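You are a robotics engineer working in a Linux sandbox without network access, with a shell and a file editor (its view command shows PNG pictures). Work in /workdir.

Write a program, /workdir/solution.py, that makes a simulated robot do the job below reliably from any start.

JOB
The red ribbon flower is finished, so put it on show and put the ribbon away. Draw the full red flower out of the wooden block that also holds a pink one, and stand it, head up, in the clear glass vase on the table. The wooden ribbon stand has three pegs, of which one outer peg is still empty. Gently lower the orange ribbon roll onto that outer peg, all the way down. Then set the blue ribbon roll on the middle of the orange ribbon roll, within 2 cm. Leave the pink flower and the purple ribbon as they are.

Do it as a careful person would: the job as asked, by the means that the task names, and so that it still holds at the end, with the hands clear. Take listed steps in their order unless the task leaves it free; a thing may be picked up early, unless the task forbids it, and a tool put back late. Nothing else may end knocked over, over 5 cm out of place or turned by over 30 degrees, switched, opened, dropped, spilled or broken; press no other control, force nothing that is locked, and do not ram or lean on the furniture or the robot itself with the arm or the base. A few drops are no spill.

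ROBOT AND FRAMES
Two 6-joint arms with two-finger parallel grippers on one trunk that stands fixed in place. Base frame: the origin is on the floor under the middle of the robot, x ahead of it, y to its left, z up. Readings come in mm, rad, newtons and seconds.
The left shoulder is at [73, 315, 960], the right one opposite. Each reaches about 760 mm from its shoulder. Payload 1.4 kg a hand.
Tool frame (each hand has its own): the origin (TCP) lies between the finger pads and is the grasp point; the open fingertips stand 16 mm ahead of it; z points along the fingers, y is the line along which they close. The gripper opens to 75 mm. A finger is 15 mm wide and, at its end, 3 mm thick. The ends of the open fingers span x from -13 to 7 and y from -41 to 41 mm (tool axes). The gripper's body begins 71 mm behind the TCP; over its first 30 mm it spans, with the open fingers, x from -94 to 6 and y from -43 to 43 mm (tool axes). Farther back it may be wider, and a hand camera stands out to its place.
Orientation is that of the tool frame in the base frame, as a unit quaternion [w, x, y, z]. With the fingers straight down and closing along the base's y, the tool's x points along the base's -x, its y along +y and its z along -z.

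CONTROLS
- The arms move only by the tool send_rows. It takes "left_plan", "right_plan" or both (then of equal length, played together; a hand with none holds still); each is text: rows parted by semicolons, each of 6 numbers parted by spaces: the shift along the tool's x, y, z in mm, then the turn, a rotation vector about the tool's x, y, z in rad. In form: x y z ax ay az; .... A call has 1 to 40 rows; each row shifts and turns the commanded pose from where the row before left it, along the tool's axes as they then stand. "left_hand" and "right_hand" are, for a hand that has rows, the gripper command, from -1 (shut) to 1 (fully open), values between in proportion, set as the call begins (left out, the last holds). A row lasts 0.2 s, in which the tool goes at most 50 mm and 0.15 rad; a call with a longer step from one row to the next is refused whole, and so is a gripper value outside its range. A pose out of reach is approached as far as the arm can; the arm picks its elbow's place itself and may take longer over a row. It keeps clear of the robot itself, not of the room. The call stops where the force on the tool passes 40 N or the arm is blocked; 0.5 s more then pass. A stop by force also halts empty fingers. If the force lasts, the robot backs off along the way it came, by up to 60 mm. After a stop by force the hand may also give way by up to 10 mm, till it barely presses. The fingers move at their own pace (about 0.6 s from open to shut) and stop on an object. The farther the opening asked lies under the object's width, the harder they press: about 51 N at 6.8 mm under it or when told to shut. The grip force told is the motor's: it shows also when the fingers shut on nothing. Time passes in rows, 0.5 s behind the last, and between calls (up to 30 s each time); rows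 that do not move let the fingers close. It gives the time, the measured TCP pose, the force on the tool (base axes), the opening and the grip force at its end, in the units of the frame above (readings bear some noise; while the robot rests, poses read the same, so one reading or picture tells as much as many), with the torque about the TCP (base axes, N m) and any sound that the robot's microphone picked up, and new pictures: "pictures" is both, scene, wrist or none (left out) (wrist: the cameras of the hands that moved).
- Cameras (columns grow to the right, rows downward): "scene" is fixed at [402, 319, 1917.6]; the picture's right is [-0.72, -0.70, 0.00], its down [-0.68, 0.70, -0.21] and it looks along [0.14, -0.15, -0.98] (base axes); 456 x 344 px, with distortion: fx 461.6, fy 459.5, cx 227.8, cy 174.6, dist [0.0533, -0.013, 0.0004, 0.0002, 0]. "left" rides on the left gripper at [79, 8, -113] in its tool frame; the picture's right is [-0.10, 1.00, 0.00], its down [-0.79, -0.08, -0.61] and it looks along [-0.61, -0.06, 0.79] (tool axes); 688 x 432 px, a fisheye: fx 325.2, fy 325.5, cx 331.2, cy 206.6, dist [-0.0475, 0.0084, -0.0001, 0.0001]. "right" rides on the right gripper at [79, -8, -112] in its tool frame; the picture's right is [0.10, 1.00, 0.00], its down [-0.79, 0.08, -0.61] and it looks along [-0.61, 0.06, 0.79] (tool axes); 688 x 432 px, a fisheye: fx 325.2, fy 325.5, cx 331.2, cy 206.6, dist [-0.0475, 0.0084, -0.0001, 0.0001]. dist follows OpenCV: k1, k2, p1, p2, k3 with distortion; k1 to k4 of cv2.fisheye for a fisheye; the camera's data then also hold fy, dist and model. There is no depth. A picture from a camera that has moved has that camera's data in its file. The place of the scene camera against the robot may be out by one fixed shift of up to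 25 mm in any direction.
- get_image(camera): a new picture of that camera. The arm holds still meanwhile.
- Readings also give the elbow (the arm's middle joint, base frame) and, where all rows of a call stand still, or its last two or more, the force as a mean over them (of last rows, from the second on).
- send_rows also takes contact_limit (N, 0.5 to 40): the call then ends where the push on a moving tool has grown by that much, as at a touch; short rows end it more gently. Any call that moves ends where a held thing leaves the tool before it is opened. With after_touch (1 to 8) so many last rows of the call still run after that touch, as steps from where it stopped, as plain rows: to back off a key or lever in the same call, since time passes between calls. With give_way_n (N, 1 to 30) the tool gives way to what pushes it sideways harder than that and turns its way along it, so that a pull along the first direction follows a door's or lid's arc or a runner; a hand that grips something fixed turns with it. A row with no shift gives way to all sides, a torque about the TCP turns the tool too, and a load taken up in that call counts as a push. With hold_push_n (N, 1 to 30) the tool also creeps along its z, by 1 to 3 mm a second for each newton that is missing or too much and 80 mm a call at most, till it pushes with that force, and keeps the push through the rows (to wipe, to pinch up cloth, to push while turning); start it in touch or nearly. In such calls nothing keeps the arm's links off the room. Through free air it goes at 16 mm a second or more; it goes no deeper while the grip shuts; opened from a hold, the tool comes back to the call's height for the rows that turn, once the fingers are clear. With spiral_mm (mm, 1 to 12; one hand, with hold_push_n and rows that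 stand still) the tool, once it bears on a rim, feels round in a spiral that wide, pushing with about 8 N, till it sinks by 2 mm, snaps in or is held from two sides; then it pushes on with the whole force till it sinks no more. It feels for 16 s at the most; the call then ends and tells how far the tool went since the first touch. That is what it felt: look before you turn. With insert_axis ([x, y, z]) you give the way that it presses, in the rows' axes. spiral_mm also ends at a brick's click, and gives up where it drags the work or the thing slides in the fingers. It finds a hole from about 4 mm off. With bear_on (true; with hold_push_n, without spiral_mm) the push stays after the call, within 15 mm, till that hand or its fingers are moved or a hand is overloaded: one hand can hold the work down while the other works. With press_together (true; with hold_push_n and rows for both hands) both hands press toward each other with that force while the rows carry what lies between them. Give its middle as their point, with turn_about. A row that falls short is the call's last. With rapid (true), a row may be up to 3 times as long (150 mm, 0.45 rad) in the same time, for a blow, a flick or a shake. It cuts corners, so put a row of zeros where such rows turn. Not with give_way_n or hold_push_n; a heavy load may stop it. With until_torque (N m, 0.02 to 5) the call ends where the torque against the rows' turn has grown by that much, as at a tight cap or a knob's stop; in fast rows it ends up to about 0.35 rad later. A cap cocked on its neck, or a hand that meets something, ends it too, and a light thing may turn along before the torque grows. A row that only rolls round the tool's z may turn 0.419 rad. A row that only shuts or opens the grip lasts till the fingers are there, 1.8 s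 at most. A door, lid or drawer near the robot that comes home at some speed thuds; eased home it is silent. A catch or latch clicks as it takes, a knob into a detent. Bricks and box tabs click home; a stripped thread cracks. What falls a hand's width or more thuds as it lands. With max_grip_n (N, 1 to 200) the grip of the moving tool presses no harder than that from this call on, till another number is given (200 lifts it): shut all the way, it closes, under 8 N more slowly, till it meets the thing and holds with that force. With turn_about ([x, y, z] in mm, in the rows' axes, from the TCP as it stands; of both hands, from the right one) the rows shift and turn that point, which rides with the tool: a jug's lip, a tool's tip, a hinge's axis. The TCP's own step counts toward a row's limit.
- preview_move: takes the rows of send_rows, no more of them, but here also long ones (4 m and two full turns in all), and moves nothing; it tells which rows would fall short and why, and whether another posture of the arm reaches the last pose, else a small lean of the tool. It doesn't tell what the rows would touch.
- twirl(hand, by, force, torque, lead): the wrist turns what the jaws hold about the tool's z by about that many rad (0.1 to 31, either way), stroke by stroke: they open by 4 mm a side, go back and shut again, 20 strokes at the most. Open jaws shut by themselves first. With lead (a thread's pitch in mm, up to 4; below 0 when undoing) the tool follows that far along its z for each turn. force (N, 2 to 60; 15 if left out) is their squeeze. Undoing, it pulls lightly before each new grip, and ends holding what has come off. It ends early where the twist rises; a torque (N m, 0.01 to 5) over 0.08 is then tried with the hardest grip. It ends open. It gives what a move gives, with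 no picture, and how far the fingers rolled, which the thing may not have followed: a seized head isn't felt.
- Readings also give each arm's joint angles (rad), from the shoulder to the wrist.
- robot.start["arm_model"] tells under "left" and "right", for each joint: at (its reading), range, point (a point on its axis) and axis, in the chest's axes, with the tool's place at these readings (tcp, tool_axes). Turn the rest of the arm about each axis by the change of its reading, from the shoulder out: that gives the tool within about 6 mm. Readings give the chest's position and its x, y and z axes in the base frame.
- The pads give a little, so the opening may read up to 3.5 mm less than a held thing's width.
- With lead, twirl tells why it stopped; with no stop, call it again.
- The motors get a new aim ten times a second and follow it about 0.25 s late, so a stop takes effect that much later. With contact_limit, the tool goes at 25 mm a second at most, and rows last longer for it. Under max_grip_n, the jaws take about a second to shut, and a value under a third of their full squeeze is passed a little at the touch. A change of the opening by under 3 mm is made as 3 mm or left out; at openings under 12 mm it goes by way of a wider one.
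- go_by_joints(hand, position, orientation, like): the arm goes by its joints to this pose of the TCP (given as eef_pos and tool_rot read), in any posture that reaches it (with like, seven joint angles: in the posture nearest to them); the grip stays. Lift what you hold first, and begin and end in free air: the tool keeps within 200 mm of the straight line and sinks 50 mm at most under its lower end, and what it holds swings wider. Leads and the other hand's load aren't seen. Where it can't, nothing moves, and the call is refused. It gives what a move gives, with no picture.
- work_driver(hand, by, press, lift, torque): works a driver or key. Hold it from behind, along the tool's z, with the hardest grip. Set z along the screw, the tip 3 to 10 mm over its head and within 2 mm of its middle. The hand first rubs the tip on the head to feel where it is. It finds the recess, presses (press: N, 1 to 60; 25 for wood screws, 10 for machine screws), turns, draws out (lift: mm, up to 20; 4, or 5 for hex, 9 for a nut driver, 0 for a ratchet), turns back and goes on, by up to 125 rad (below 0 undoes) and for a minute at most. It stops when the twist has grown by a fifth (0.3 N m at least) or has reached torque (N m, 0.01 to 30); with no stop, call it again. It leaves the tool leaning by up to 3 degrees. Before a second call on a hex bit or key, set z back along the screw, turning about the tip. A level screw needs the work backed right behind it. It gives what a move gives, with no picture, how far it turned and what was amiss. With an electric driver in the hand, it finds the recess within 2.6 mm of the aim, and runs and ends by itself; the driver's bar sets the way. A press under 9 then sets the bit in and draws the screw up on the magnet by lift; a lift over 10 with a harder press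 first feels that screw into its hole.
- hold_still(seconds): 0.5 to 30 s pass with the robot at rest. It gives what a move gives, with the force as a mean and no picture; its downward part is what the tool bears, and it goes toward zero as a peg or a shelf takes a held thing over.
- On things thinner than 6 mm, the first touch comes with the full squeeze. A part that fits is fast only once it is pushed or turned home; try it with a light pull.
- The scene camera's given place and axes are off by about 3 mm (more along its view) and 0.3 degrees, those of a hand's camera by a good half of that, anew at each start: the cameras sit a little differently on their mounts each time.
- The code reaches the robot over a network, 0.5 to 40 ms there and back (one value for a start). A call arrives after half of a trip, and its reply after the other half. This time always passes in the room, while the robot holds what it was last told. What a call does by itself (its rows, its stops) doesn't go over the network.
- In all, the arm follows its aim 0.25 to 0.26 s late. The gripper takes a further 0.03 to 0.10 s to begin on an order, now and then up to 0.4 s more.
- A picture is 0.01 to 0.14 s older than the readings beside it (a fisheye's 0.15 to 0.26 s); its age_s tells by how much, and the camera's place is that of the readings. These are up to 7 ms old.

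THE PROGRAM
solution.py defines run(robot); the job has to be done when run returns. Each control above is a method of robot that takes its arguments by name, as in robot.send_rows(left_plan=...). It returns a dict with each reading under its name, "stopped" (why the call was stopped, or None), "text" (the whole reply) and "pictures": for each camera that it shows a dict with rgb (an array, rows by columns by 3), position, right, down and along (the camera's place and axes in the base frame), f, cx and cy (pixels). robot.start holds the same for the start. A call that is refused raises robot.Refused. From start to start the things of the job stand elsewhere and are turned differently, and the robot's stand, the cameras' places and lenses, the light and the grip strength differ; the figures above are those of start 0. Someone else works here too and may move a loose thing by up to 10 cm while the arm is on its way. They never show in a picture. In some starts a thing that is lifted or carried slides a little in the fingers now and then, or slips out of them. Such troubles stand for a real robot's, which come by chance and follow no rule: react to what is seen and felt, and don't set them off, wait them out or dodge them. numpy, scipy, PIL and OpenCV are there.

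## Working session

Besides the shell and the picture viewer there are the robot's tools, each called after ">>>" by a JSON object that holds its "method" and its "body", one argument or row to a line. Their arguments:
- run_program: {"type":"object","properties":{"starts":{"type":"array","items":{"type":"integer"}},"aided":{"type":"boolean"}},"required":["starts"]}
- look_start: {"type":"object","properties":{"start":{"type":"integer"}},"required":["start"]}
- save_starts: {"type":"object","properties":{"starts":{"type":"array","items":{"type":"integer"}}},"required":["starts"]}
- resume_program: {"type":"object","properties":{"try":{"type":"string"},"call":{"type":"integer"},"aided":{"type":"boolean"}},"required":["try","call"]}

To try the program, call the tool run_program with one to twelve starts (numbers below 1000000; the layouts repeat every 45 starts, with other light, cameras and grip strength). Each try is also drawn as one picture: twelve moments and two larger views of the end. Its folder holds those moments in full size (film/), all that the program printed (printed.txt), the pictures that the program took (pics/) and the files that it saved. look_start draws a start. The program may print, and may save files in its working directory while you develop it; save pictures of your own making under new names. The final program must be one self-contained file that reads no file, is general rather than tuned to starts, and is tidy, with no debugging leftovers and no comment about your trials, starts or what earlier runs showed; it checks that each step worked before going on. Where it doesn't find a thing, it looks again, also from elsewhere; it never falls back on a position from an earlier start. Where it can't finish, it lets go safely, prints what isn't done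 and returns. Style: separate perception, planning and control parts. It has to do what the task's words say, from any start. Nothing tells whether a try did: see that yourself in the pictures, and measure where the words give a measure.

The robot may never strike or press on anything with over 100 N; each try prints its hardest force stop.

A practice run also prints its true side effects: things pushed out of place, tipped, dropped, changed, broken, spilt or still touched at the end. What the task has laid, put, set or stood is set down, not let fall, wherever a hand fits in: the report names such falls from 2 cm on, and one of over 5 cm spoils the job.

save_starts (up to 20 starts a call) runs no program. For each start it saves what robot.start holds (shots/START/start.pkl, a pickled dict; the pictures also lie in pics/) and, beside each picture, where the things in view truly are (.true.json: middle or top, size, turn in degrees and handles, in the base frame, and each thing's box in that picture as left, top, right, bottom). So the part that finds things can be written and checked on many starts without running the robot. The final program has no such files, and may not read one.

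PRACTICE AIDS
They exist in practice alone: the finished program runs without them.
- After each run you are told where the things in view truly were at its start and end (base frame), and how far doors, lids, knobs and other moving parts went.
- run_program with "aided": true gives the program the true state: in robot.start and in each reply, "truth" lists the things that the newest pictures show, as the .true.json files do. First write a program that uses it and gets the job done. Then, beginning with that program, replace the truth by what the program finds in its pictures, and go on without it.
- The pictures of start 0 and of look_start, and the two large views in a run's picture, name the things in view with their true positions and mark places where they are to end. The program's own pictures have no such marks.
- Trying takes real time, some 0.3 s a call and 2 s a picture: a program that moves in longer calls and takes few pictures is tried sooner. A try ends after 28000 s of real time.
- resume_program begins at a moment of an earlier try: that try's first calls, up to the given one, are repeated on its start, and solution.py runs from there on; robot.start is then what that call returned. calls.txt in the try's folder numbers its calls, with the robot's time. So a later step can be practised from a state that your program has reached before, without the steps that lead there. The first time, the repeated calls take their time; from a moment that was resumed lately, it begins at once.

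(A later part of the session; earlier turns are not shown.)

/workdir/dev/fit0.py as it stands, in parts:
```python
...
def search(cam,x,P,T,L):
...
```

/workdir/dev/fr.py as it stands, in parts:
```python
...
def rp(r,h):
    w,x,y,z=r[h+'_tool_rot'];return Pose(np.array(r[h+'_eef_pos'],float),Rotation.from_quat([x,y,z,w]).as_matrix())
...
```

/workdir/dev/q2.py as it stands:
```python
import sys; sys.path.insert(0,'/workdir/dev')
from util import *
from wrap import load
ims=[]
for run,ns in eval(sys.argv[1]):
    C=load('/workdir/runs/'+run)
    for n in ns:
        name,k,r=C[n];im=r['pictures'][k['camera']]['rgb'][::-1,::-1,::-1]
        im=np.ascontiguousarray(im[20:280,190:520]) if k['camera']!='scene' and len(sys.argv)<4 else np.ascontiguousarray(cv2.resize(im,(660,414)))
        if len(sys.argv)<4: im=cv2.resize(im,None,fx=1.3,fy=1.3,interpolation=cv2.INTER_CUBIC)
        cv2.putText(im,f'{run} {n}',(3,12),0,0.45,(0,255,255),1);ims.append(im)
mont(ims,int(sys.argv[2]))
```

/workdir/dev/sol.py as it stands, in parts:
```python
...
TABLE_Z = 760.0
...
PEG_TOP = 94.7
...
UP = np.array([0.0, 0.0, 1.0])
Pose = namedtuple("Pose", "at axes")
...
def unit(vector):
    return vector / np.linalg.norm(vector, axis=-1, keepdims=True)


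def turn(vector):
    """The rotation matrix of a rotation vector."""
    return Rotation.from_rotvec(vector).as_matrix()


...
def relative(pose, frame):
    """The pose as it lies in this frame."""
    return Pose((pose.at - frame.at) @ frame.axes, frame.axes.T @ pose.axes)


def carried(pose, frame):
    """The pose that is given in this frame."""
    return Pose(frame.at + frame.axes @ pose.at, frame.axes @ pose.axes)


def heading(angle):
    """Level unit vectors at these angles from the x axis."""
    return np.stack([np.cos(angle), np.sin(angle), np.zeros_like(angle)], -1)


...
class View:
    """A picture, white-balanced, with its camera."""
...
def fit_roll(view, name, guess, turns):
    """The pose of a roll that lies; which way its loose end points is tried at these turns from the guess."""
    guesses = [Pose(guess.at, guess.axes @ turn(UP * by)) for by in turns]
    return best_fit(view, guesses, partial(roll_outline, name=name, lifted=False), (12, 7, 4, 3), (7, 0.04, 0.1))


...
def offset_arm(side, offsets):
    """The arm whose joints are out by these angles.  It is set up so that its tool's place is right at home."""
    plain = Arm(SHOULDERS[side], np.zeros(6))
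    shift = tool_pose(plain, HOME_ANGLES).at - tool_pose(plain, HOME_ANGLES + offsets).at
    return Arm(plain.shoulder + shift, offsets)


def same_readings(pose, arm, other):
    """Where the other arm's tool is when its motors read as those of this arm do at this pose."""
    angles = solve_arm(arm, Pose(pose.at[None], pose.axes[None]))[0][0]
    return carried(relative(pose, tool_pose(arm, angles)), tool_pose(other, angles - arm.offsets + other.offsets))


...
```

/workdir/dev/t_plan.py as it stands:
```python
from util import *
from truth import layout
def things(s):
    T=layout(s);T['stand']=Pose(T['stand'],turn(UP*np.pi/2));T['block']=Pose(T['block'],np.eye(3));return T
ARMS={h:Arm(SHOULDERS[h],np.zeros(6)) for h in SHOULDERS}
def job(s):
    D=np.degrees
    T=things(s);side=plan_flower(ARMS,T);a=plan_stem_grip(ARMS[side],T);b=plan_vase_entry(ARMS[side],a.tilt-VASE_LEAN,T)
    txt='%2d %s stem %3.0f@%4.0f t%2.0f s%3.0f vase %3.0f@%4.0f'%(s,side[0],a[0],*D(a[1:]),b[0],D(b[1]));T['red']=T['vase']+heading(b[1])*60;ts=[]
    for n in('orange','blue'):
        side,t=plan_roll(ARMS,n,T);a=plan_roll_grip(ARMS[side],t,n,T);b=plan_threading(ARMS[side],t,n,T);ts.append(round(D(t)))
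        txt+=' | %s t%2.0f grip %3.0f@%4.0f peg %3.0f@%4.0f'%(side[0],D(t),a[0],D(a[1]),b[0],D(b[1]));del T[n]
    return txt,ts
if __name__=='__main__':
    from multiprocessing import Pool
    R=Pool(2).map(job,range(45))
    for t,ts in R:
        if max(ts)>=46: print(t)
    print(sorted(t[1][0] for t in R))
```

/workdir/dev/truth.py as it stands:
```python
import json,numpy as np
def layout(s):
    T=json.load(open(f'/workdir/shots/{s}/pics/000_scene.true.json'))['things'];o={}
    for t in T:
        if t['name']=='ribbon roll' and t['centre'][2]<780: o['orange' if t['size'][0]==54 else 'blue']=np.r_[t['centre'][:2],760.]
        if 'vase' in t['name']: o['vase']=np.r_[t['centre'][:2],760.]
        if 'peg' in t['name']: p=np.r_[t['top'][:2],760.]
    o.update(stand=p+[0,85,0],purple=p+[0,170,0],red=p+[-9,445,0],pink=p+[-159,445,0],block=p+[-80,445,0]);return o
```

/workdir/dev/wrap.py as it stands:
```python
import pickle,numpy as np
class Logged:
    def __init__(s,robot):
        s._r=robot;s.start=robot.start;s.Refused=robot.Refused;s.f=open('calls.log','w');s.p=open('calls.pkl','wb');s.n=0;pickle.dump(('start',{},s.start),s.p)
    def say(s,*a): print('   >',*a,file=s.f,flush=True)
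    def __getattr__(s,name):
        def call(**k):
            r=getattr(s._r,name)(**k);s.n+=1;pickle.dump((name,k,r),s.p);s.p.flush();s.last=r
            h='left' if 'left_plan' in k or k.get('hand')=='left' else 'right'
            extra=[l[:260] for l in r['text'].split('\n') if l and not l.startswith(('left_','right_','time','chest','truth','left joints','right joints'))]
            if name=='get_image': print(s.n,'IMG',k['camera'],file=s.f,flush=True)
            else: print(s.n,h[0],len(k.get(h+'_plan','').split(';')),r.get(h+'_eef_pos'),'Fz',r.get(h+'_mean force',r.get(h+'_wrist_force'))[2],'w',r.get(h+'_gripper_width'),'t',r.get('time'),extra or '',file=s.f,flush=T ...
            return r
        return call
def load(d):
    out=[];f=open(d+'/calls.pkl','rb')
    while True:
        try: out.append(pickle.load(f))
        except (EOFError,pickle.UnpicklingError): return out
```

```bash
cd /workdir; cat src/14_outline.py; cat src/10_view.py
```

```text
# ----------------------------------------------------------------------------
# Perception: fitting outlines in the hand's pictures
# ----------------------------------------------------------------------------

# Points of an edge in a thing's own frame, with the edge's direction and the way from its dark
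# side to its light side; the mix of R, G and B that shows it, the dark side's colour, and how far
# in mm the real edge may stray from this ideal one.
Edge = namedtuple("Edge", "points along outward mix colour stray")
Fit = namedtuple("Fit", "at axes support")
GREY, WOOD_ON_GREY, DARK_WOOD = (0.3, 0.4, 0.3), (-0.9, 0, 1), (-0.3, 0, 1)


def straight_edge(start, end, outward, count, *looks):
    points = start + np.linspace(0.05, 0.95, count)[:, None] * (end - start)
    return Edge(points, np.tile(unit(end - start), (count, 1)), np.tile(outward, (count, 1)), *looks)


def round_edge(middle, radius, angles, outward, *looks):
    ways = heading(angles)
    return Edge(middle + ways * np.reshape(radius, (-1, 1)), np.cross(UP, ways), ways * outward, *looks)


def cylinder_edges(eye, foot, radius, height, counts, *looks):
    """The outline of an upright cylinder as seen from the eye: both sides, the top and the bottom."""
    towards = np.arctan2(*(eye - foot)[1::-1])
    graze = np.arccos(min(radius / max(level_distance(eye, foot), 1e-6), 1))
    edges = [straight_edge(foot + way * radius, foot + way * radius + UP * height, way, counts[0], *looks)
             for way in heading(towards + np.array([-graze, graze]))]
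    spread = (np.arange(counts[1]) + 0.5) / counts[1] * 1.8 - 0.9
    for z, far_side in ((height, eye[2] > foot[2] + height), (0, eye[2] < foot[2])):
        angles = towards + (np.pi + spread * (np.pi - graze) if far_side else spread * graze)
        arc = round_edge(foot + UP * z, radius, angles, 1, *looks)
        edges.append(arc._replace(outward=arc.outward + UP * (1 if z else -1)))
    return edges


def box_edges(eye, half, height, *looks):
    """The four rounded edges that outline a box which is seen from above."""
    edges = []
    for axis in (0, 1):
        for side in (-1, 1):
            way, along = np.eye(3)[axis] * side, np.eye(3)[1 - axis] * half[1 - axis]
            facing = eye @ way > half[axis]
            middle = way * (half[axis] - BEVEL) + UP * (BEVEL if facing else height - BEVEL)
            outward = unit(np.cross(along, middle - eye))
            outward *= np.sign(outward @ (way + UP * (-1 if facing else 1)))
            middle = middle + BEVEL * outward
            edges.append(straight_edge(middle - along, middle + along, outward, int(half[1 - axis] / 2), *looks))
    return edges


def block_outline(eye):
    edges = box_edges(eye, BLOCK_HALF, BLOCK_HEIGHT, WOOD_ON_GREY, "wood", 0.2)
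    corners = np.array([[x, y, 0] for x in (-1, 1) for y in (-1, 1)]) * np.r_[BLOCK_HALF - BEVEL, 0]
    left = unit(np.cross(UP, -eye))
    for way in (left, -left):
        corner = max(corners, key=lambda each: unit((each - eye) * [1, 1, 0]) @ way) + BEVEL * way
        edges.append(straight_edge(corner, corner + UP * BLOCK_HEIGHT, way, 15, WOOD_ON_GREY, "wood", 0.2))
    return edges


def rim_outline(eye):
    angles = np.linspace(0, 2 * np.pi, 60, endpoint=False)
    return [round_edge(UP * VASE_HEIGHT, VASE_RADIUS + way, angles, way, GREY, None, 0.3) for way in (-1, 1)]


def stand_outline(eye, rolls_on_peg=0):
    edges = box_edges(eye, STAND_HALF, STAND_HEIGHT, WOOD_ON_GREY, "wood", 0.15)
    for place, rolls in ((-1, rolls_on_peg), (0, 0), (1, 1)):
        foot = np.array([place * PEG_PITCH, 0, STAND_HEIGHT + rolls * ROLL_HEIGHT])
        *sides, top, bottom = cylinder_edges(eye, foot, PEG_RADIUS, PEG_TOP - foot[2], (22, 3),
                                             DARK_WOOD, "wood", 0.1)
        edges += sides + [top._replace(mix=WOOD_ON_GREY)] + ([] if rolls else [bottom])
    return edges


def roll_outline(eye, name, lifted):
    """The roll's frame lies in the middle of its underside.  Once it is lifted, its outer winding sags."""
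    roll = ROLLS[name]
    edges = []
    for edge in cylinder_edges(eye, np.zeros(3), roll.radius, roll.height, (12, 30), roll.mix, name, 0.15):
        ways = unit(edge.points * [1, 1, 0])
        angles = np.degrees(np.arctan2(ways[:, 1], ways[:, 0]))
        bulge = np.interp(angles, (0, roll.end_arc), (0.7, roll.end_gap), left=0, right=0)
        stray = np.where(bulge > 0, 1.5, 0.5) if lifted else edge.stray
        edges.append(edge._replace(points=edge.points + ways * bulge[:, None], stray=stray + 0.4 * bulge))
    top = UP * roll.height
    if (eye - top)[2] > 0.06 * np.linalg.norm(eye - top):
        angles = np.linspace(0, 2 * np.pi, 48, endpoint=False)
        radius = sum(size * np.cos(k * angles + phase) for k, (size, phase) in enumerate(roll.core))
        core = round_edge(top, radius, angles, -1, roll.mix, None, 0.1)
        edges.append(core._replace(along=unit(np.roll(core.points, -1, 0) - np.roll(core.points, 1, 0))))
        edges.append(round_edge(top, HOLE_RADIUS, angles[::2], 1, GREY, None, 0.1))
    return edges


def trace_edge(view, pose, edge, reach):
    """For each point of the edge: where it is found in the picture, the normal there, and whether it is."""
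    points = pose.at + edge.points @ pose.axes.T
    pixels = view.project(points)
    along = unit(view.project(points + 0.2 * edge.along @ pose.axes.T) - pixels + 1e-9)
    normal = along[:, ::-1] * [1, -1]
    outward = view.project(points + 0.2 * edge.outward @ pose.axes.T) - pixels
    normal *= np.sign((normal * outward).sum(1))[:, None]
    steps = np.arange(-reach - 2, reach + 2.01, 0.25 if reach < 4 else 0.5)
    line = pixels[:, None] + steps[:, None] * normal[:, None]
    values = sum(read_pixels(view.mixed(edge.mix), line + k * along[:, None]) for k in (-1, 0, 1)) / 3
    gap = int(round(1 / (steps[1] - steps[0])))
    rise = slope = values[:, 3 * gap:-gap] - values[:, gap:-3 * gap]
    offsets = steps[2 * gap:-2 * gap]
    if edge.colour:
        colour = read_pixels(view.colour(edge.colour), line)
        rise = rise * colour[:, :-4 * gap] * (1 - 0.5 * colour[:, 4 * gap:])
    best = np.argmax(rise * np.exp(-0.5 * (offsets / reach) ** 2), 1)
    close = np.abs(offsets - offsets[best][:, None]) < 2
    weights = np.maximum(slope - 0.6 * np.where(close, slope, 0).max(1)[:, None], 0) * close
    shift = weights @ offsets / np.maximum(weights.sum(1), 1e-9)
    visible = view.inside(pixels, 4)
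    found = visible & (rise[np.arange(len(best)), best] > 0.02) & (np.abs(shift) < reach - 0.3)
    return pixels + normal * shift[:, None], normal, found, visible


def fit_outline(view, guess, outline, reaches, slack):
    """Move a thing from its guessed pose till its outline lies on the picture's edges.

    slack tells how far the guess may be out: in mm, in lean and in its turn about the upright.
    """
    pose, state = Pose(guess.at, guess.axes), np.zeros(6)
    doubt = np.array([slack[0]] * 3 + [slack[1], slack[1], slack[2]])

    def moved(by):
        return Pose(guess.at + by[:3], turn(by[3:]) @ guess.axes)

    for reach in reaches:
        edges = outline((view.origin - pose.at) @ pose.axes)
        traces = [trace_edge(view, pose, edge, reach) for edge in edges]
        targets, normals, found, visible = (np.concatenate(part) for part in zip(*traces))
        points = np.concatenate([edge.points for edge in edges])
        stray = np.concatenate([np.zeros(len(edge.points)) + edge.stray for edge in edges])
        stray = np.hypot(0.2, stray * view.focal[0] / np.linalg.norm(pose.at - view.origin))

        def misses(by):
            at, axes = moved(by)
            return ((view.project(at + points @ axes.T) - targets) * normals).sum(1)

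        for width in (reach / 2, reach / 4, reach / 8, reach / 8):
            miss = misses(state)
            slopes = np.stack([misses(state + step) - miss for step in np.diag(doubt) * 1e-3], 1) * 1e3
            weights = found / (stray ** 2 + (miss / np.maximum(width / stray, 1)) ** 2) / 4
            normal_matrix = slopes.T @ (slopes * weights[:, None]) + np.eye(6)
            state = state - doubt * np.linalg.solve(normal_matrix, slopes.T @ (weights * miss) + state / doubt)
        pose = moved(state)
    agree = found & (np.abs(misses(state)) < np.minimum(2 * stray, 2))
    return Fit(*pose, agree.sum() / max(visible.sum(), 60))


def best_fit(view, guesses, outline, reaches, slack):
    """The fit from the guess that does best, made good from there."""
    best = max((fit_outline(view, guess, outline, reaches, slack) for guess in guesses), key=lambda fit: fit.support)
    return fit_outline(view, best, outline, (3, 2.5, 2.5), slack)


def fit_roll(view, name, guess, turns):
    """The pose of a roll that lies; which way its loose end points is tried at these turns from the guess."""
    guesses = [Pose(guess.at, guess.axes @ turn(UP * by)) for by in turns]
    return best_fit(view, guesses, partial(roll_outline, name=name, lifted=False), (12, 7, 4, 3), (7, 0.04, 0.1))


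def fit_held_roll(view, name, guess, pinch):
    """The pose of a roll in the fingers; it may have slid down or swung about the line of their pinch."""
    outline, slack = partial(roll_outline, name=name, lifted=True), (3, 0.06, 0.1)
    fit = fit_outline(view, guess, outline, (4, 3, 2.5, 2.5), slack)
    if fit.support > 0.62:
        return fit
    middle = guess.axes[:, 2] * ROLL_GRIP
    guesses = [Pose(guess.at + middle - turn(pinch * swing) @ middle - UP * down, turn(pinch * swing) @ guess.axes @ turn(UP * by))
               for down, swing, by in product((0, 6, 12), (0, -0.25, 0.25), (0, -0.3, 0.3))]
    slid = best_fit(view, guesses, outline, (10, 6, 4, 3), slack)
    return slid if slid.support > fit.support + 0.12 else fit


def fit_near(view, guess, outline, spread):
    """The pose of an upright thing that may lie so many mm from the guess."""
    shifts = [np.zeros(3), *(heading(np.arange(6) * np.pi / 3) * spread)][:7 if spread else 1]
    guesses = [Pose(guess.at + shift, guess.axes) for shift in shifts]
    return best_fit(view, guesses, outline, (24, 16, 10, 6, 4, 2.5), (12, 0.04, 0.08))


def find_stem(view, low, high, span):
    """The two points, each moved sideways by up to span onto a thin dark line; None if there is no such line."""
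    aside, offsets = unit(np.cross(high - low, low - view.origin)), np.arange(-span, span, 0.25)
    shares = np.linspace(0, 1, 50)[:, None]
    strip = (low + shares * (high - low))[:, None] + offsets[:, None] * aside
    left, middle, right = (view.sample(view.grey, strip + by * aside) for by in (-3, 0, 3))
    seen = (left > 0) & (right > 0)
    dark = seen * ramp(1 - middle / np.maximum(np.minimum(left, right), 0.05), 0, 0.9)
    ends = np.stack(np.meshgrid(*[np.arange(len(offsets))] * 2), -1).reshape(-1, 2)
    cells = np.rint(ends[:, 0] + shares * (ends[:, 1] - ends[:, 0])).astype(int)
    score = np.take_along_axis(dark, cells, 1).sum(0) / max(seen.any(1).sum(), 15)
    if score.max() < 0.3:
        return None
    moves = offsets[ends[score > 0.95 * score.max()]].mean(0)
    return low + moves[0] * aside, high + moves[1] * aside


def find_glass(view, rim):
    """The middle of the vase's rim near this guess, from close by and below it; None if the vase is not there."""
    grey = np.log(cv2.GaussianBlur(view.grey, (0, 0), 0.9) + 0.1)
    across, down = (np.abs(cv2.Sobel(grey, -1, *order)) / 8 for order in ((1, 0), (0, 1)))
    upright, level = (cv2.blur(cv2.dilate(ramp(a - 0.5 * b, 0.003, 0.015), np.ones((3, 3))), (3, 3))
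                      for a, b in ((across, down), (down, across)))
    towards = np.arctan2(*(view.origin - rim)[1::-1])
    graze = np.arccos(VASE_BORE / level_distance(view.origin, rim))
    lines = [(level, heading(towards + np.linspace(-0.85, 0.85, 16) * graze) * VASE_BORE, 4 * UP),
             (level, -heading(towards + np.linspace(-1.2, 1.2, 16)) * VASE_BORE, -4 * UP)]
    lines += [(upright, way * VASE_BORE - np.linspace(2, 36, 10)[:, None] * UP, 4 * way)
              for way in heading(towards + np.array([-graze, graze]))]
    ahead = -heading(towards)
    shifts = np.array(list(product(np.arange(-14, 15, 2), np.arange(-18, 19, 1.5), np.arange(-15, 16, 1.5))))
    middles, scores = rim + shifts @ [ahead, np.cross(UP, ahead), UP], 0
    for lean in (-0.06, 0, 0.06):
        placed = [(image, middles[:, None] + points @ turn(ahead * lean).T, beside) for image, points, beside in lines]
        shares = [(view.sample(image, at) - 0.4 * view.sample(image, at + beside)).mean(1) for image, at, beside in placed]
        scores = np.maximum(scores, (np.mean(shares, 0) + np.sort(shares, 0)[1]) / 2)
    return middles[np.argmax(scores)] if scores.max() > 0.6 else None


# ----------------------------------------------------------------------------
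# Perception: cameras and colours
# ----------------------------------------------------------------------------

# Hue and its half width in degrees, then the saturations at which a colour sets in and is full.
COLOURS = {
    "red": (2, 22, 0.35, 0.65),
    "orange": (3, 24, 0.20, 0.45),
    "blue": (215, 25, 0.20, 0.45),
    "purple": (280, 32, 0.20, 0.45),
    "pink": (335, 20, 0.15, 0.30),
    "wood": (33, 18, 0.14, 0.28),
}


def ramp(value, low, high):
    return np.clip((value - low) / (high - low), 0, 1)


class View:
    """A picture, white-balanced, with its camera."""

    def __init__(self, picture):
        left, _, right = np.linalg.svd(np.column_stack([picture[k] for k in ("right", "down", "along")]))
        self.axes = left @ right
        self.origin = np.array(picture["position"], float)
        self.focal = np.array([picture["f"], picture.get("fy", picture["f"])])
        self.centre = np.array([picture["cx"], picture["cy"]])
        self.dist = np.array(picture["dist"], float)
        self.fisheye = picture["model"] == "fisheye"
        self.rgb = self._balanced(picture["rgb"].astype(np.float32))
        self._images = {}

    @staticmethod
    def _balanced(rgb):
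        pixels = rgb[::3, ::3].reshape(-1, 3)
        bright = pixels[pixels.mean(1) > np.percentile(pixels.mean(1), 55)]
        grey = np.median(bright, 0)
        for _ in range(2):
            ratio = bright / grey
            plain = np.ptp(ratio, axis=1) < 0.12 * ratio.max(1)
            if plain.any():
                grey = np.median(bright[plain], 0)
        return (rgb / np.maximum(grey, 1) * 0.7).astype(np.float32)

    @cached_property
    def hsv(self):
        return cv2.cvtColor(cv2.GaussianBlur(self.rgb, (0, 0), 0.6), cv2.COLOR_RGB2HSV)

    @cached_property
    def grey(self):
        return self.rgb.mean(2)

    def mixed(self, mix):
        """The weighted sum of the red, green and blue channels."""
        if mix not in self._images:
            self._images[mix] = self.rgb @ np.float32(mix)
        return self._images[mix]

    def colour(self, name):
        """How much each pixel has this colour, from 0 to 1."""
        if name not in self._images:
            hue, saturation, value = self.hsv.transpose(2, 0, 1)
            if name == "white":
                share = ramp(saturation, 0.45, 0.2) * ramp(value, 0.2, 0.35)
            else:
                middle, width, faint, full = COLOURS[name]
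                off = np.abs((hue - middle + 180) % 360 - 180)
                share = ramp(off, width, 0.6 * width) * ramp(saturation, faint, full) * ramp(value, 0.06, 0.14)
            self._images[name] = share.astype(np.float32)
        return self._images[name]

    def project(self, points):
        local = (points - self.origin) @ self.axes
        across = np.maximum(np.hypot(local[..., 0], local[..., 1]), 1e-9)
        if self.fisheye:
            angle = np.arctan2(across, local[..., 2])
            radius = angle * np.polyval(np.r_[self.dist[::-1], 1], angle ** 2)
        else:
            slope = np.minimum(across / np.maximum(local[..., 2], 1e-6), 1.5)
            radius = slope * np.polyval([self.dist[1], self.dist[0], 1], slope ** 2)
        return local[..., :2] * (radius / across)[..., None] * self.focal + self.centre

    def inside(self, pixels, margin=2):
        rows, columns = self.rgb.shape[:2]
        good = np.all((pixels >= margin) & (pixels <= np.array([columns, rows]) - 1 - margin), -1)
        if self.fisheye:
            good &= np.linalg.norm((pixels - self.centre) / self.focal, axis=-1) < 1.03
        return good

    def sample(self, image, points, outside=0.0):
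        """The values of an image where these points in space appear."""
        pixels = self.project(points)
        return np.where(self.inside(pixels), read_pixels(image, pixels), outside)


def read_pixels(image, pixels):
    return map_coordinates(image, [pixels[..., 1], pixels[..., 0]], order=1, mode="nearest")
```

```bash
cd /workdir; OMP_NUM_THREADS=1 python dev/t_plan.py; python dev/q2.py "[('028_start90',[42,44,47,49,55,57,63,65,67,69,73,75])]" 3
```

```text
 0 l stem  17@  52 t90 s  0 vase  28@ -28 | l t54 grip   1@ -35 peg   7@ -14 | l t54 grip   1@  -1 peg   7@ -14
 6 l stem  18@ -56 t93 s 10 vase  26@  23 | r t50 grip  10@  17 peg   8@  21 | r t50 grip  10@  35 peg   8@  21
 7 l stem  22@ -59 t93 s  0 vase  27@  18 | r t46 grip  18@  17 peg  20@  18 | r t46 grip  18@  27 peg  21@  12
 9 l stem  22@ -59 t93 s  0 vase  27@  -6 | r t46 grip  18@   3 peg  20@  18 | r t46 grip  18@  22 peg  21@  12
12 l stem  22@ -59 t93 s  0 vase  27@  -1 | r t46 grip  18@   7 peg  20@  18 | r t46 grip  18@  26 peg  21@  12
13 l stem  22@ -59 t93 s  0 vase  27@ -26 | r t46 grip  18@  11 peg  20@  18 | r t46 grip  18@  25 peg  21@  12
14 l stem  22@ -59 t93 s  0 vase  27@ -10 | r t46 grip  18@   7 peg  20@  18 | r t46 grip  18@  27 peg  21@  12
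25 l stem  22@ -59 t93 s  0 vase  27@  -2 | r t46 grip  18@   5 peg  20@  18 | r t46 grip  18@  20 peg  21@  12
26 l stem  18@ -56 t93 s 10 vase  27@ -16 | r t50 grip  10@  14 peg   8@  21 | r t50 grip  10@  33 peg   8@  21
30 l stem  22@ -59 t93 s  0 vase  27@ -27 | r t46 grip  18@   2 peg  20@  18 | r t46 grip  17@  60 peg  21@  12
31 l stem  22@ -59 t93 s  0 vase  27@  15 | r t46 grip  18@  11 peg  20@  18 | r t46 grip  18@  28 peg  21@  12
34 l stem  22@ -59 t93 s  0 vase  26@  22 | r t46 grip  18@  10 peg  20@  18 | r t46 grip  18@  27 peg  21@  12
36 l stem  22@ -59 t93 s  0 vase  27@   1 | r t46 grip  18@   3 peg  20@  18 | r t46 grip  18@  20 peg  21@  12
[36, 36, 36, 36, 36, 36, 36, 36, 36, 36, 36, 36, 36, 36, 36, 36, 36, 36, 36, 36, 36, 36, 36, 36, 36, 36, 36, 38, 40, 40, 40, 42, 46, 46, 46, 46, 46, 46, 46, 46, 46, 46, 50, 50, 54]
```

View /workdir/view/a.png

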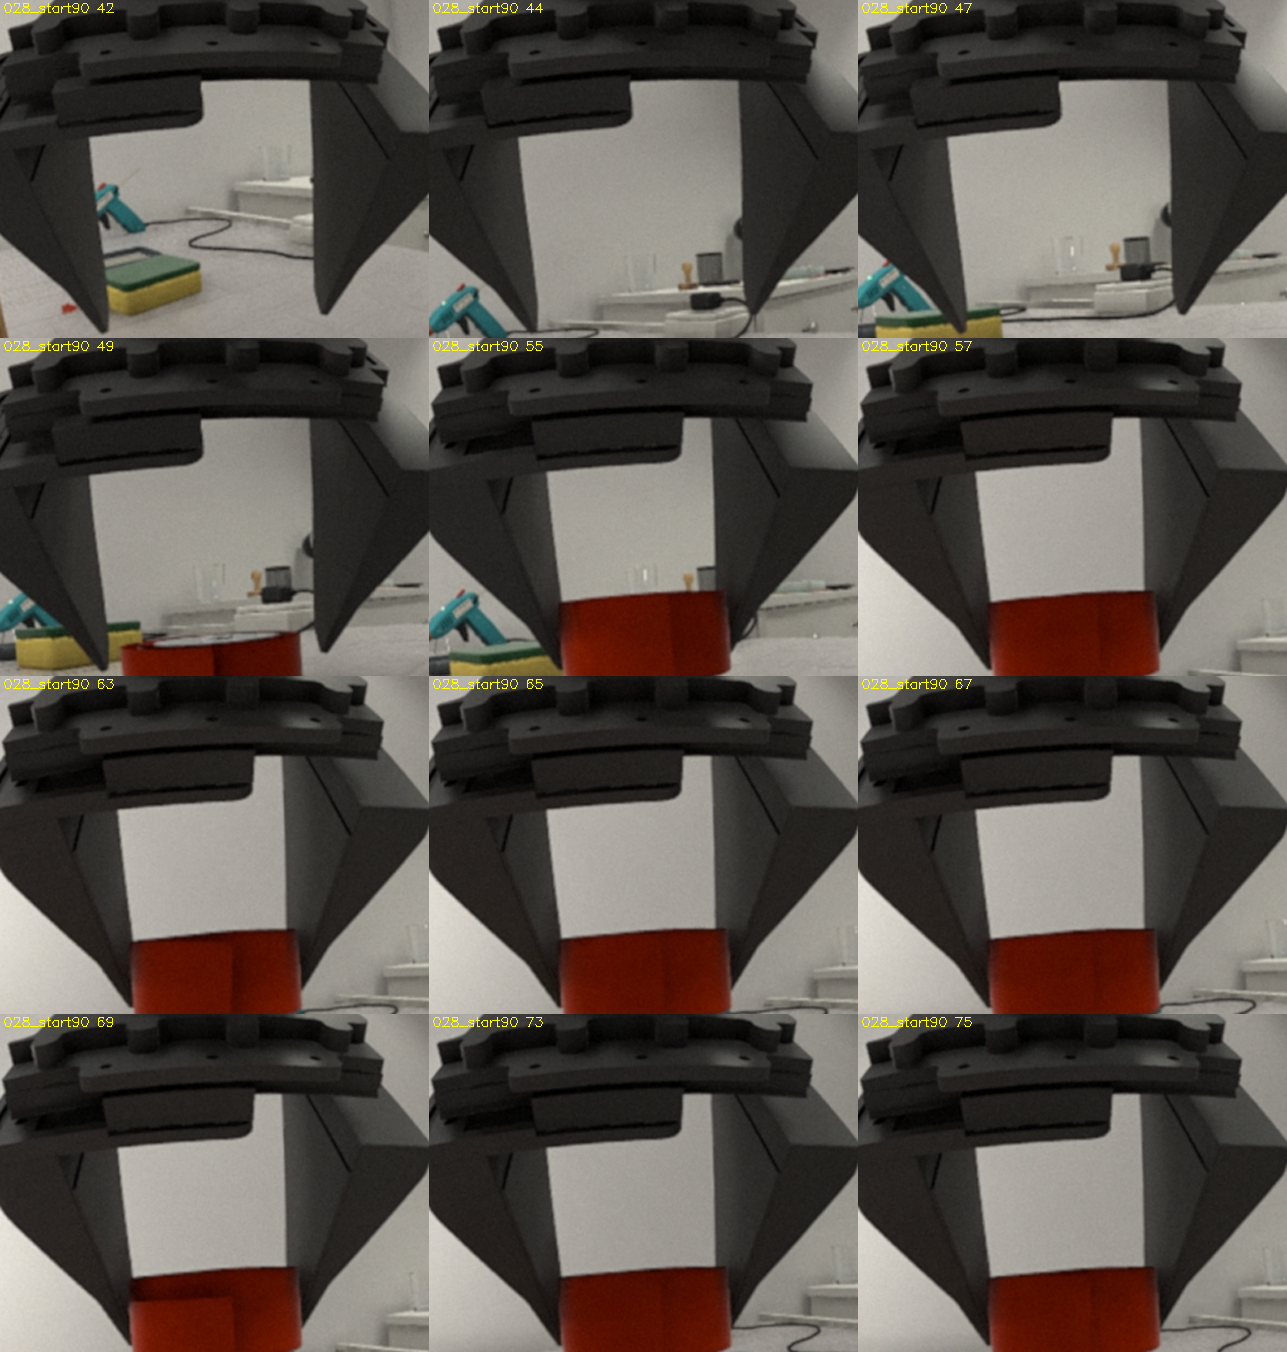

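```bash
cd /workdir; cat dev/wrap.py dev/fr.py dev/util.py; ls runs | tr '\n' ' '; grep -n -A12 'pick_roll orange' runs/028_start90/calls.log | head -16 | cut -c1-120
```

```text
import pickle,numpy as np
class Logged:
    def __init__(s,robot):
        s._r=robot;s.start=robot.start;s.Refused=robot.Refused;s.f=open('calls.log','w');s.p=open('calls.pkl','wb');s.n=0;pickle.dump(('start',{},s.start),s.p)
    def say(s,*a): print('   >',*a,file=s.f,flush=True)
    def __getattr__(s,name):
        def call(**k):
            r=getattr(s._r,name)(**k);s.n+=1;pickle.dump((name,k,r),s.p);s.p.flush();s.last=r
            h='left' if 'left_plan' in k or k.get('hand')=='left' else 'right'
            extra=[l[:260] for l in r['text'].split('\n') if l and not l.startswith(('left_','right_','time','chest','truth','left joints','right joints'))]
            if name=='get_image': print(s.n,'IMG',k['camera'],file=s.f,flush=True)
            else: print(s.n,h[0],len(k.get(h+'_plan','').split(';')),r.get(h+'_eef_pos'),'Fz',r.get(h+'_mean force',r.get(h+'_wrist_force'))[2],'w',r.get(h+'_gripper_width'),'t',r.get('time'),extra or '',file=s.f,flush=True)
            return r
        return call
def load(d):
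    out=[];f=open(d+'/calls.pkl','rb')
    while True:
        try: out.append(pickle.load(f))
        except (EOFError,pickle.UnpicklingError): return out
import sys; sys.path.insert(0,'/workdir/dev')
from util import *
from wrap import load
def rp(r,h):
    w,x,y,z=r[h+'_tool_rot'];return Pose(np.array(r[h+'_eef_pos'],float),Rotation.from_quat([x,y,z,w]).as_matrix())
def ik(h,p): return solve_arm(Arm(SHOULDERS[h],np.zeros(6)),Pose(p.at[None],p.axes[None]))[0][0]
def track(run):
    C=load('/workdir/runs/'+run);cmd={h:rp(C[0][2],h) for h in SHOULDERS};last={h:C[0][2] for h in SHOULDERS};out=[];bad={h:False for h in SHOULDERS}
    for n,(name,k,r) in enumerate(C):
        if name!='send_rows': continue
        h='left' if 'left_plan' in k else 'right';c0=c=cmd[h]
        for row in k[h+'_plan'].split(';'):
            v=np.array(row.split(),float);c=Pose(c.at+c.axes@v[:3],c.axes@turn(v[3:]))
        cmd[h]=c
        if r['stopped'] or 'out of reach' in r['text']: bad[h]=True
        if not bad[h]: out.append((n,h,ik(h,c0),ik(h,c),ik(h,rp(last[h],h)),ik(h,rp(r,h)),r[h+'_gripper_width'],np.delete(r[h+'_joint angles'],2)))
        last[h]=r
    return out
if __name__=='__main__':
    np.set_printoptions(precision=0,suppress=True,linewidth=200,formatter={'float':lambda x:'%5.0f'%x})
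    for n,h,c0,c1,q0,q1,w,J in track(sys.argv[1])[int(sys.argv[2]):int(sys.argv[3])]:
        print('%3d'%n,h[0],'dcmd',(c1-c0)*1e3,'dq',(q1-q0)*1e3,'lag',(c1-q1)*1e3,w)
import sol,pickle,sys,time,glob
from sol import *
from base import pose,CAL
np.set_printoptions(precision=2,suppress=True,linewidth=170)
def hview(r,h='right',C=None):
    v=View(r['pictures'][h]);p,R=pose(r,h);D=R@(CAL[h] if C is None else C)@R.T;v.axes=D@v.axes;v.origin=p+D@(v.origin-p);return v
def draw(v,items,crop=None,zoom=1):
    im=np.clip(v.rgb[...,::-1]*255,0,255).astype(np.uint8);im=cv2.resize(im,None,fx=zoom,fy=zoom,interpolation=cv2.INTER_CUBIC)
    for fit,outline in items:
        for e in outline((v.origin-fit.at)@fit.axes):
            t,n,ok,vis=trace_edge(v,fit,e,2.5);u=v.project(fit.at+e.points@fit.axes.T)
            for a,b,o in zip(u,t,ok):
                if abs(a).max()<2000: cv2.circle(im,tuple(np.int32(((a+.5)*zoom-.5)*16)),int(8*zoom**.7),(0,255,0) if o and np.linalg.norm(a-b)<1 else (0,255,255) if o else (255,0,255),-1,shift=4)
    if crop is not None:
        c=np.int32(v.project(crop[0])*zoom);w=int(crop[1]*zoom/2);im=cv2.copyMakeBorder(im,2*w,2*w,2*w,2*w,0);im=im[c[1]+w:c[1]+3*w,c[0]+w:c[0]+3*w]
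        if im.shape[:2]!=(2*w,2*w): im=np.zeros((2*w,2*w,3),np.uint8)
    return np.ascontiguousarray(im[::-1,::-1])
def mont(ims,cols,out='/workdir/view/a.png'):
    ims=list(ims)
    while len(ims)%cols: ims.append(ims[0]*0)
    cv2.imwrite(out,np.vstack([np.hstack(ims[i:i+cols]) for i in range(0,len(ims),cols)]))
def lean(f): return np.degrees(f.axes[:2,2])
004_start2 005_start1 006_start1 006_start15 006_start46 007_start1 008_start2 009_start15 010_start30 011_start30 012_start30 013_start11 013_start16 014_start2 015_start1 015_start10 016_start1 016_start10 017_start1 017_start11 018_start1 018_start11 019_start1 019_start11 020_start0 020_start10 020_start21 020_start26 020_start3 020_start5 021_start3 022_start60 022_start61 022_start62 022_start63 022_start64 022_start65 022_start66 022_start67 022_start68 022_start69 022_start70 022_start71 023_start63 023_start65 023_start68 023_start69 023_start70 023_start71 024_start72 024_start73 024_start74 024_start75 024_start76 024_start77 024_start78 024_start79 024_start81 024_start82 024_start83 025_start65 025_start73 026_start77 027_start0 027_start10 027_start3 027_start73 027_start77 028_start84 028_start85 028_start86 028_start87 028_start88 028_start89 028_start90 028_start91 028_start92 028_start93 028_start94 028_start95 63:   > == pick_roll orange
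64-40 l 5 [575.4, 64.7, 890.5] Fz 0.63 w 74.7 t 86.7 
65-41 l 9 [530.7, -13.7, 850.9] Fz 0.0 w 74.7 t 89.1 
66-42 IMG left
67-   > fit_roll at [576.7 -70.  760.9] lean [-0.8  1.3] yaw -20 sup 0.93
68-   > offs [-0.9 -0.5 -0.3 -3.2  3.7  3.9]
69-43 l 5 [567.3, -48.5, 833.8] Fz 1.6 w 74.7 t 91.6 
70-44 IMG left
71-   > fit_roll at [579.4 -65.5 759.6] lean [-0.8  0.7] yaw -18 sup 0.84
72-   > offs [-1.  -0.6 -0.2 -3.   3.7  3.8]
73-45 l 6 [573.7, -48.2, 791.3] Fz 1.6 w 74.7 t 93.6 
74-46 l 2 [578.7, -50.0, 798.1] Fz 1.4 w 74.7 t 94.5 
75-47 IMG left
```

```bash
cd /workdir; cat > dev/t_pre.py <<'E'
"""pre-grip estimates of the held pose, and the in-hand fits, against the truth (ahead, left, up from the TCP)"""
import sys,re; sys.path.insert(0,'/workdir/dev')
from util import *
from wrap import load
from fr import rp
np.set_printoptions(precision=1,suppress=True,linewidth=200,formatter={'float':lambda x:'%5.1f'%x})
def arr(pat,l): return np.array(re.search(pat+r' \[(.*?)\]',l)[1].split(),float)
def lev(P):
    left=unit(P.axes[:,1]*[1,1,0]);return np.array([np.cross(left,UP),left,UP])
def picks(run):
    C=load('/workdir/runs/'+run);n=0;out=[];cur=None;offs=None
    if 'truth' not in C[0][2]: return C,[]
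    for l in open(f'/workdir/runs/{run}/calls.log'):
        if l[0].isdigit(): n=int(l.split()[0])
        if '== pick_roll' in l: cur=dict(name=l.split()[-1],looks=[],M=[],grip=None,fits=[]);out.append(cur)
        if cur is None: continue
        if '> offs' in l: offs=np.radians(arr('offs',l))
        if '> fit_roll' in l and cur['grip'] is None:
            if cur['looks'] and cur['looks'][-1][0]==n: cur['looks'].pop()
            cur['looks'].append((n,arr('at',l),np.radians(float(re.search(r'yaw (\S+)',l)[1]))))
        if l[0].isdigit() and cur['looks'] and cur['grip'] is None and C[n][1].get('max_grip_n')==20: cur['grip']=n-1;cur['offs']=offs
        if '> fit_held' in l: cur['fits'].append((n,offs))
        if ' M h' in l: cur['M'].append((n,float(l.split()[3]),arr('shift',l),arr('held',l),offs))
    return C,[p for p in out if p['M']]
def true_pose(C,n,cam,offs):
    while cam+'_eef_pos' not in C[n][2]: n-=1
    return rp(C[n][2],cam),same_readings(rp(C[n][2],cam),offset_arm(cam,np.zeros(6)),offset_arm(cam,offs))
def true_view(C,n,offs):
    cam=C[n][1]['camera'];v=View(C[n][2]['pictures'][cam]);R,P=true_pose(C,n,cam,offs)
    v.origin,v.axes=carried(relative(Pose(v.origin,v.axes),R),P);return v,P
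def truths(C,p):
    rows=[];cam=C[p['looks'][0][0]][1]['camera']
    for n,h,sh,held,offs in p['M']:
        T=C[n][2]['truth'];peg=[t for t in T if 'peg' in t['name']];st=[t for t in T if t['name']=='ribbon stand'];roll=[t for t in T if t['name']=='ribbon roll' and t['centre'][2]>800]
        if not roll or not(peg or st) or h<1: continue
        roll=max(roll,key=lambda t:t['centre'][2])
        q=np.array(peg[0]['top'][:2]) if peg else np.array(st[0]['centre'][:2])+heading(np.radians(st[0]['yaw']))[:2]*85
        P=true_pose(C,n,cam,offs)[1];L=lev(P);d=L[:2,:2]@((q-np.array(roll['centre'][:2]))-sh)
        m=L@P.axes@held;rows.append((m,m+np.r_[-d,roll['centre'][2]-12.3-TABLE_Z-PEG_TOP-h]))
    return np.array(rows)
def job(run):
    C,P=picks(run);txt=[]
    for p in P:
        cam=C[p['looks'][0][0]][1]['camera'];G=true_pose(C,p['grip'],cam,p['offs'])[1];L=lev(G);est=[]
        for n,at,yaw in p['looks'][-3:]:
            v,_=true_view(C,n,p['offs']);f=fit_roll(v,p['name'],Pose(at,turn(UP*yaw)),(0,));est.append(L@(f.at-G.at))
        r=truths(C,p)
        if not len(r): continue
        r=r[:4];t=r[:,1].mean(0);est=np.array(est)-t
        txt.append('%-12s %-6s t%2.0f true %s pre ahead %s up %s | fit %s sd %.1f'%(run,p['name'],np.degrees(np.arccos(-G.axes[2,2])),t,est[:,0],est[:,2],(r[:,0]-r[:,1]).mean(0),r[:,1,0].std()))
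    return txt
if __name__=='__main__':
    from multiprocessing import Pool
    for t in Pool(2).map(job,sys.argv[1:]):
        for l in t: print(l)
E
OMP_NUM_THREADS=1 python dev/t_pre.py $(ls runs | grep -E '^02[34567]') 2>&1 | cut -c1-200
```

```text
multiprocessing.pool.RemoteTraceback: 
"""
Traceback (most recent call last):
  File "/workdir/dev/t_pre.py", line 42, in job
    C,P=picks(run);txt=[]
        ~~~~~^^^^^
  File "/workdir/dev/t_pre.py", line 11, in picks
    C=load('/workdir/runs/'+run);n=0;out=[];cur=None;offs=None
  File "/workdir/dev/wrap.py", line 16, in load
    out=[];f=open(d+'/calls.pkl','rb')
             ~~~~^^^^^^^^^^^^^^^^^^^^^
FileNotFoundError: [Errno 2] No such file or directory: '/workdir/runs/026_start77/calls.pkl'
"""

The above exception was the direct cause of the following exception:

Traceback (most recent call last):
  File "/workdir/dev/t_pre.py", line 54, in <module>
    for t in Pool(2).map(job,sys.argv[1:]):
             ~~~~~~~~~~~^^^^^^^^^^^^^^^^^^
FileNotFoundError: [Errno 2] No such file or directory: '/workdir/runs/026_start77/calls.pkl'
```

```bash
cd /workdir; OMP_NUM_THREADS=1 python dev/t_pre.py $(ls runs | grep -E '^02[3457]') 2>&1 | cut -c1-200; df -h /workdir | tail -1
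```

```text
023_start63  orange t36 true [ -1.3  -4.2 -19.5] pre ahead [  2.4   2.4   2.9] up [  0.9   1.2   0.8] | fit [  0.1   0.4  -0.3] sd 0.5
023_start63  blue   t32 true [  1.5  -4.4 -23.7] pre ahead [ -0.9  -0.8  -0.8] up [  5.2   5.1   5.2] | fit [  0.2  -0.4   0.3] sd 0.6
023_start65  orange t36 true [  1.1   3.3 -21.0] pre ahead [ -1.8  -1.6  -1.0] up [  3.2   0.7  -0.2] | fit [  0.2  -0.2  -0.2] sd 0.5
023_start65  blue   t34 true [  0.0   3.4 -19.9] pre ahead [  0.6   1.3   0.7] up [  2.0   0.5   0.1] | fit [ -0.2  -0.1   0.7] sd 0.3
023_start69  orange t38 true [  2.2   0.8 -20.1] pre ahead [ -1.3  -1.2  -0.5] up [  3.5   1.9   0.9] | fit [ -0.3   0.1   0.3] sd 0.2
023_start69  blue   t34 true [ -2.0   0.9 -21.4] pre ahead [  0.8   2.1   2.1] up [  1.9   1.0   0.5] | fit [  0.5  -0.0   0.6] sd 0.5
023_start70  orange t46 true [ -2.5   1.3 -19.6] pre ahead [  3.2   3.3   4.5] up [  2.1   1.2  -0.1] | fit [ -0.0   0.4  -0.3] sd 0.6
023_start70  blue   t44 true [  2.6   0.6 -20.0] pre ahead [ -0.8  -0.1  -0.9] up [  3.8   2.2   0.9] | fit [ -0.5  -0.1  -0.1] sd 0.5
023_start71  orange t54 true [ -1.4   0.1 -20.7] pre ahead [ -1.4  -0.5   1.6] up [  1.5   1.0   0.8] | fit [ -1.5  -0.5  -0.7] sd 0.2
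023_start71  blue   t50 true [  0.9  -0.4 -20.5] pre ahead [ -0.6  -1.0  -1.1] up [  0.7   0.4  -0.1] | fit [  1.7   0.3  -1.2] sd 0.1
024_start72  orange t40 true [  0.8   0.6 -20.4] pre ahead [ -2.2  -0.2  -0.4] up [  1.1   0.6   0.0] | fit [ -1.1   0.1  -0.1] sd 0.2
024_start72  blue   t42 true [ -1.0   0.6 -21.8] pre ahead [  2.5   2.1   2.7] up [  2.3   1.5   2.1] | fit [  0.2   0.3  -0.1] sd 0.4
024_start73  orange t36 true [  4.4   0.4 -19.2] pre ahead [ -2.6  -2.1  -2.4] up [ -0.4  -0.7  -0.8] | fit [ -0.3   0.0  -0.0] sd 0.3
024_start73  blue   t34 true [  0.5   1.1 -26.0] pre ahead [ -0.8  -0.3  -0.1] up [  5.9   6.2   6.2] | fit [  0.2  -0.2  -0.2] sd 0.3
024_start74  orange t36 true [  2.1   0.0 -19.6] pre ahead [ -2.2  -0.7  -0.7] up [  1.0  -0.3  -1.1] | fit [ -0.2   0.1  -0.1] sd 0.4
024_start74  blue   t32 true [  2.0  -0.9 -21.6] pre ahead [  0.4   0.3  -0.1] up [  1.1   0.4   0.2] | fit [  0.2   0.6   0.5] sd 0.5
024_start75  orange t46 true [ -0.4   0.3 -18.7] pre ahead [ -0.9   0.1   0.8] up [ -1.3  -1.3  -1.8] | fit [ -0.5   0.3  -0.1] sd 1.4
024_start75  blue   t44 true [ -1.3   0.6 -17.9] pre ahead [ -1.5   1.1   1.2] up [ -3.5  -3.2  -2.9] | fit [  0.3   0.1   0.0] sd 0.5
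024_start76  orange t44 true [  1.2   2.3 -20.1] pre ahead [ -1.6  -0.1   0.4] up [  1.6  -0.5   0.9] | fit [  0.1   0.3  -0.0] sd 0.3
024_start76  blue   t44 true [  3.2   1.4 -19.2] pre ahead [ -1.5  -2.1  -1.4] up [  1.2   0.8   0.3] | fit [ -0.1   0.3   0.1] sd 0.2
024_start77  orange t36 true [  1.8   0.1 -21.1] pre ahead [ -0.6  -0.4  -0.2] up [  1.1   0.6   0.3] | fit [ -0.6  -0.0   0.2] sd 0.5
024_start77  blue   t32 true [  2.3   0.1 -20.6] pre ahead [ -1.0  -1.2  -1.7] up [ -0.3  -0.5  -0.5] | fit [ -0.4   0.1   0.4] sd 0.5
024_start78  orange t40 true [  1.8   0.7 -18.2] pre ahead [ -1.8  -0.3  -1.0] up [  1.3   0.9  -0.6] | fit [ -1.0   0.2   0.1] sd 0.3
024_start78  blue   t38 true [  2.0   0.4 -21.0] pre ahead [ -2.9  -2.0  -2.2] up [  1.0   1.5   0.7] | fit [ -1.1   0.1   0.1] sd 0.8
024_start79  orange t46 true [  0.8   0.1 -19.2] pre ahead [ -0.8   0.5   0.5] up [ -2.2  -1.0  -0.6] | fit [ -0.6  -0.5   0.1] sd 0.3
024_start79  blue   t46 true [ -0.3  -0.4 -21.1] pre ahead [ -1.1  -0.1   0.0] up [ -2.6  -0.6   0.3] | fit [ -1.5  -0.4  -0.0] sd 0.2
024_start81  orange t46 true [  1.5  -0.6 -18.6] pre ahead [ -0.2  -1.2  -1.7] up [  2.8   0.2  -1.7] | fit [ -0.3  -0.2  -0.3] sd 0.4
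024_start81  blue   t46 true [  1.6  -1.1 -19.8] pre ahead [ -0.8  -0.9  -1.5] up [  0.7  -0.7  -1.5] | fit [  0.3   0.4  -0.3] sd 0.4
024_start82  orange t36 true [  6.1   0.7 -19.4] pre ahead [ -5.7  -4.7  -5.1] up [  1.7   0.8  -0.5] | fit [  0.1  -0.2  -0.2] sd 0.3
024_start82  blue   t32 true [  2.1   1.5 -21.3] pre ahead [ -0.4  -0.7  -0.7] up [  2.0   0.7  -0.2] | fit [  0.1   0.2   0.6] sd 0.3
024_start83  orange t36 true [  3.9   1.4 -19.2] pre ahead [ -4.7  -4.1  -3.7] up [ -2.3  -1.6  -1.7] | fit [  1.1   0.2  -0.7] sd 0.3
024_start83  blue   t32 true [  3.5   1.5 -20.6] pre ahead [ -1.6  -1.7  -1.9] up [ -0.6  -0.6  -0.7] | fit [  0.5  -0.1   0.4] sd 0.5
027_start0   orange t54 true [  4.1   0.1 -19.5] pre ahead [  0.2   0.9  -4.0] up [ -0.7  -0.2  -0.2] | fit [ -3.3   0.9   0.1] sd 0.8
027_start0   orange t54 true [  5.9   0.6 -12.7] pre ahead [ -7.3  -7.3  -6.0] up [ -8.0  -8.2  -8.3] | fit [ -3.6  -0.6  -9.8] sd 2.5
027_start10  orange t42 true [  1.7   0.8 -19.4] pre ahead [ -1.2  -0.5  -0.6] up [  0.5  -0.1  -0.1] | fit [ -1.0   0.5  -0.2] sd 0.4
027_start10  blue   t42 true [  1.5   1.0 -19.2] pre ahead [ -1.5  -1.3   0.2] up [  0.1   0.1  -0.8] | fit [ -0.2  -0.0  -0.1] sd 0.1
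027_start3   orange t35 true [  3.7  -0.0 -18.1] pre ahead [ -3.4  -3.1  -1.1] up [  0.9   0.6   0.1] | fit [ -0.7  -0.0   0.2] sd 0.4
027_start73  orange t36 true [  3.9   0.3 -18.7] pre ahead [ -2.9  -2.8  -2.5] up [ -0.9  -1.3  -1.1] | fit [  0.2   0.1  -0.6] sd 0.2
027_start73  blue   t34 true [  0.9   1.0 -21.7] pre ahead [ -1.1  -0.9  -0.7] up [ -0.1  -0.0   0.1] | fit [  0.5   0.2   0.1] sd 0.4
027_start77  orange t36 true [  2.8  -0.1 -18.3] pre ahead [ -2.4  -2.5  -1.9] up [ -1.1  -1.7  -1.1] | fit [  0.8  -0.0  -0.5] sd 0.2
027_start77  blue   t32 true [  1.6   0.2 -21.2] pre ahead [ -1.7  -1.3  -1.5] up [  0.3  -0.1   0.2] | fit [ -0.7   0.0   0.6] sd 0.7
/dev/vda        252G  7.5G   74G  10% /
```

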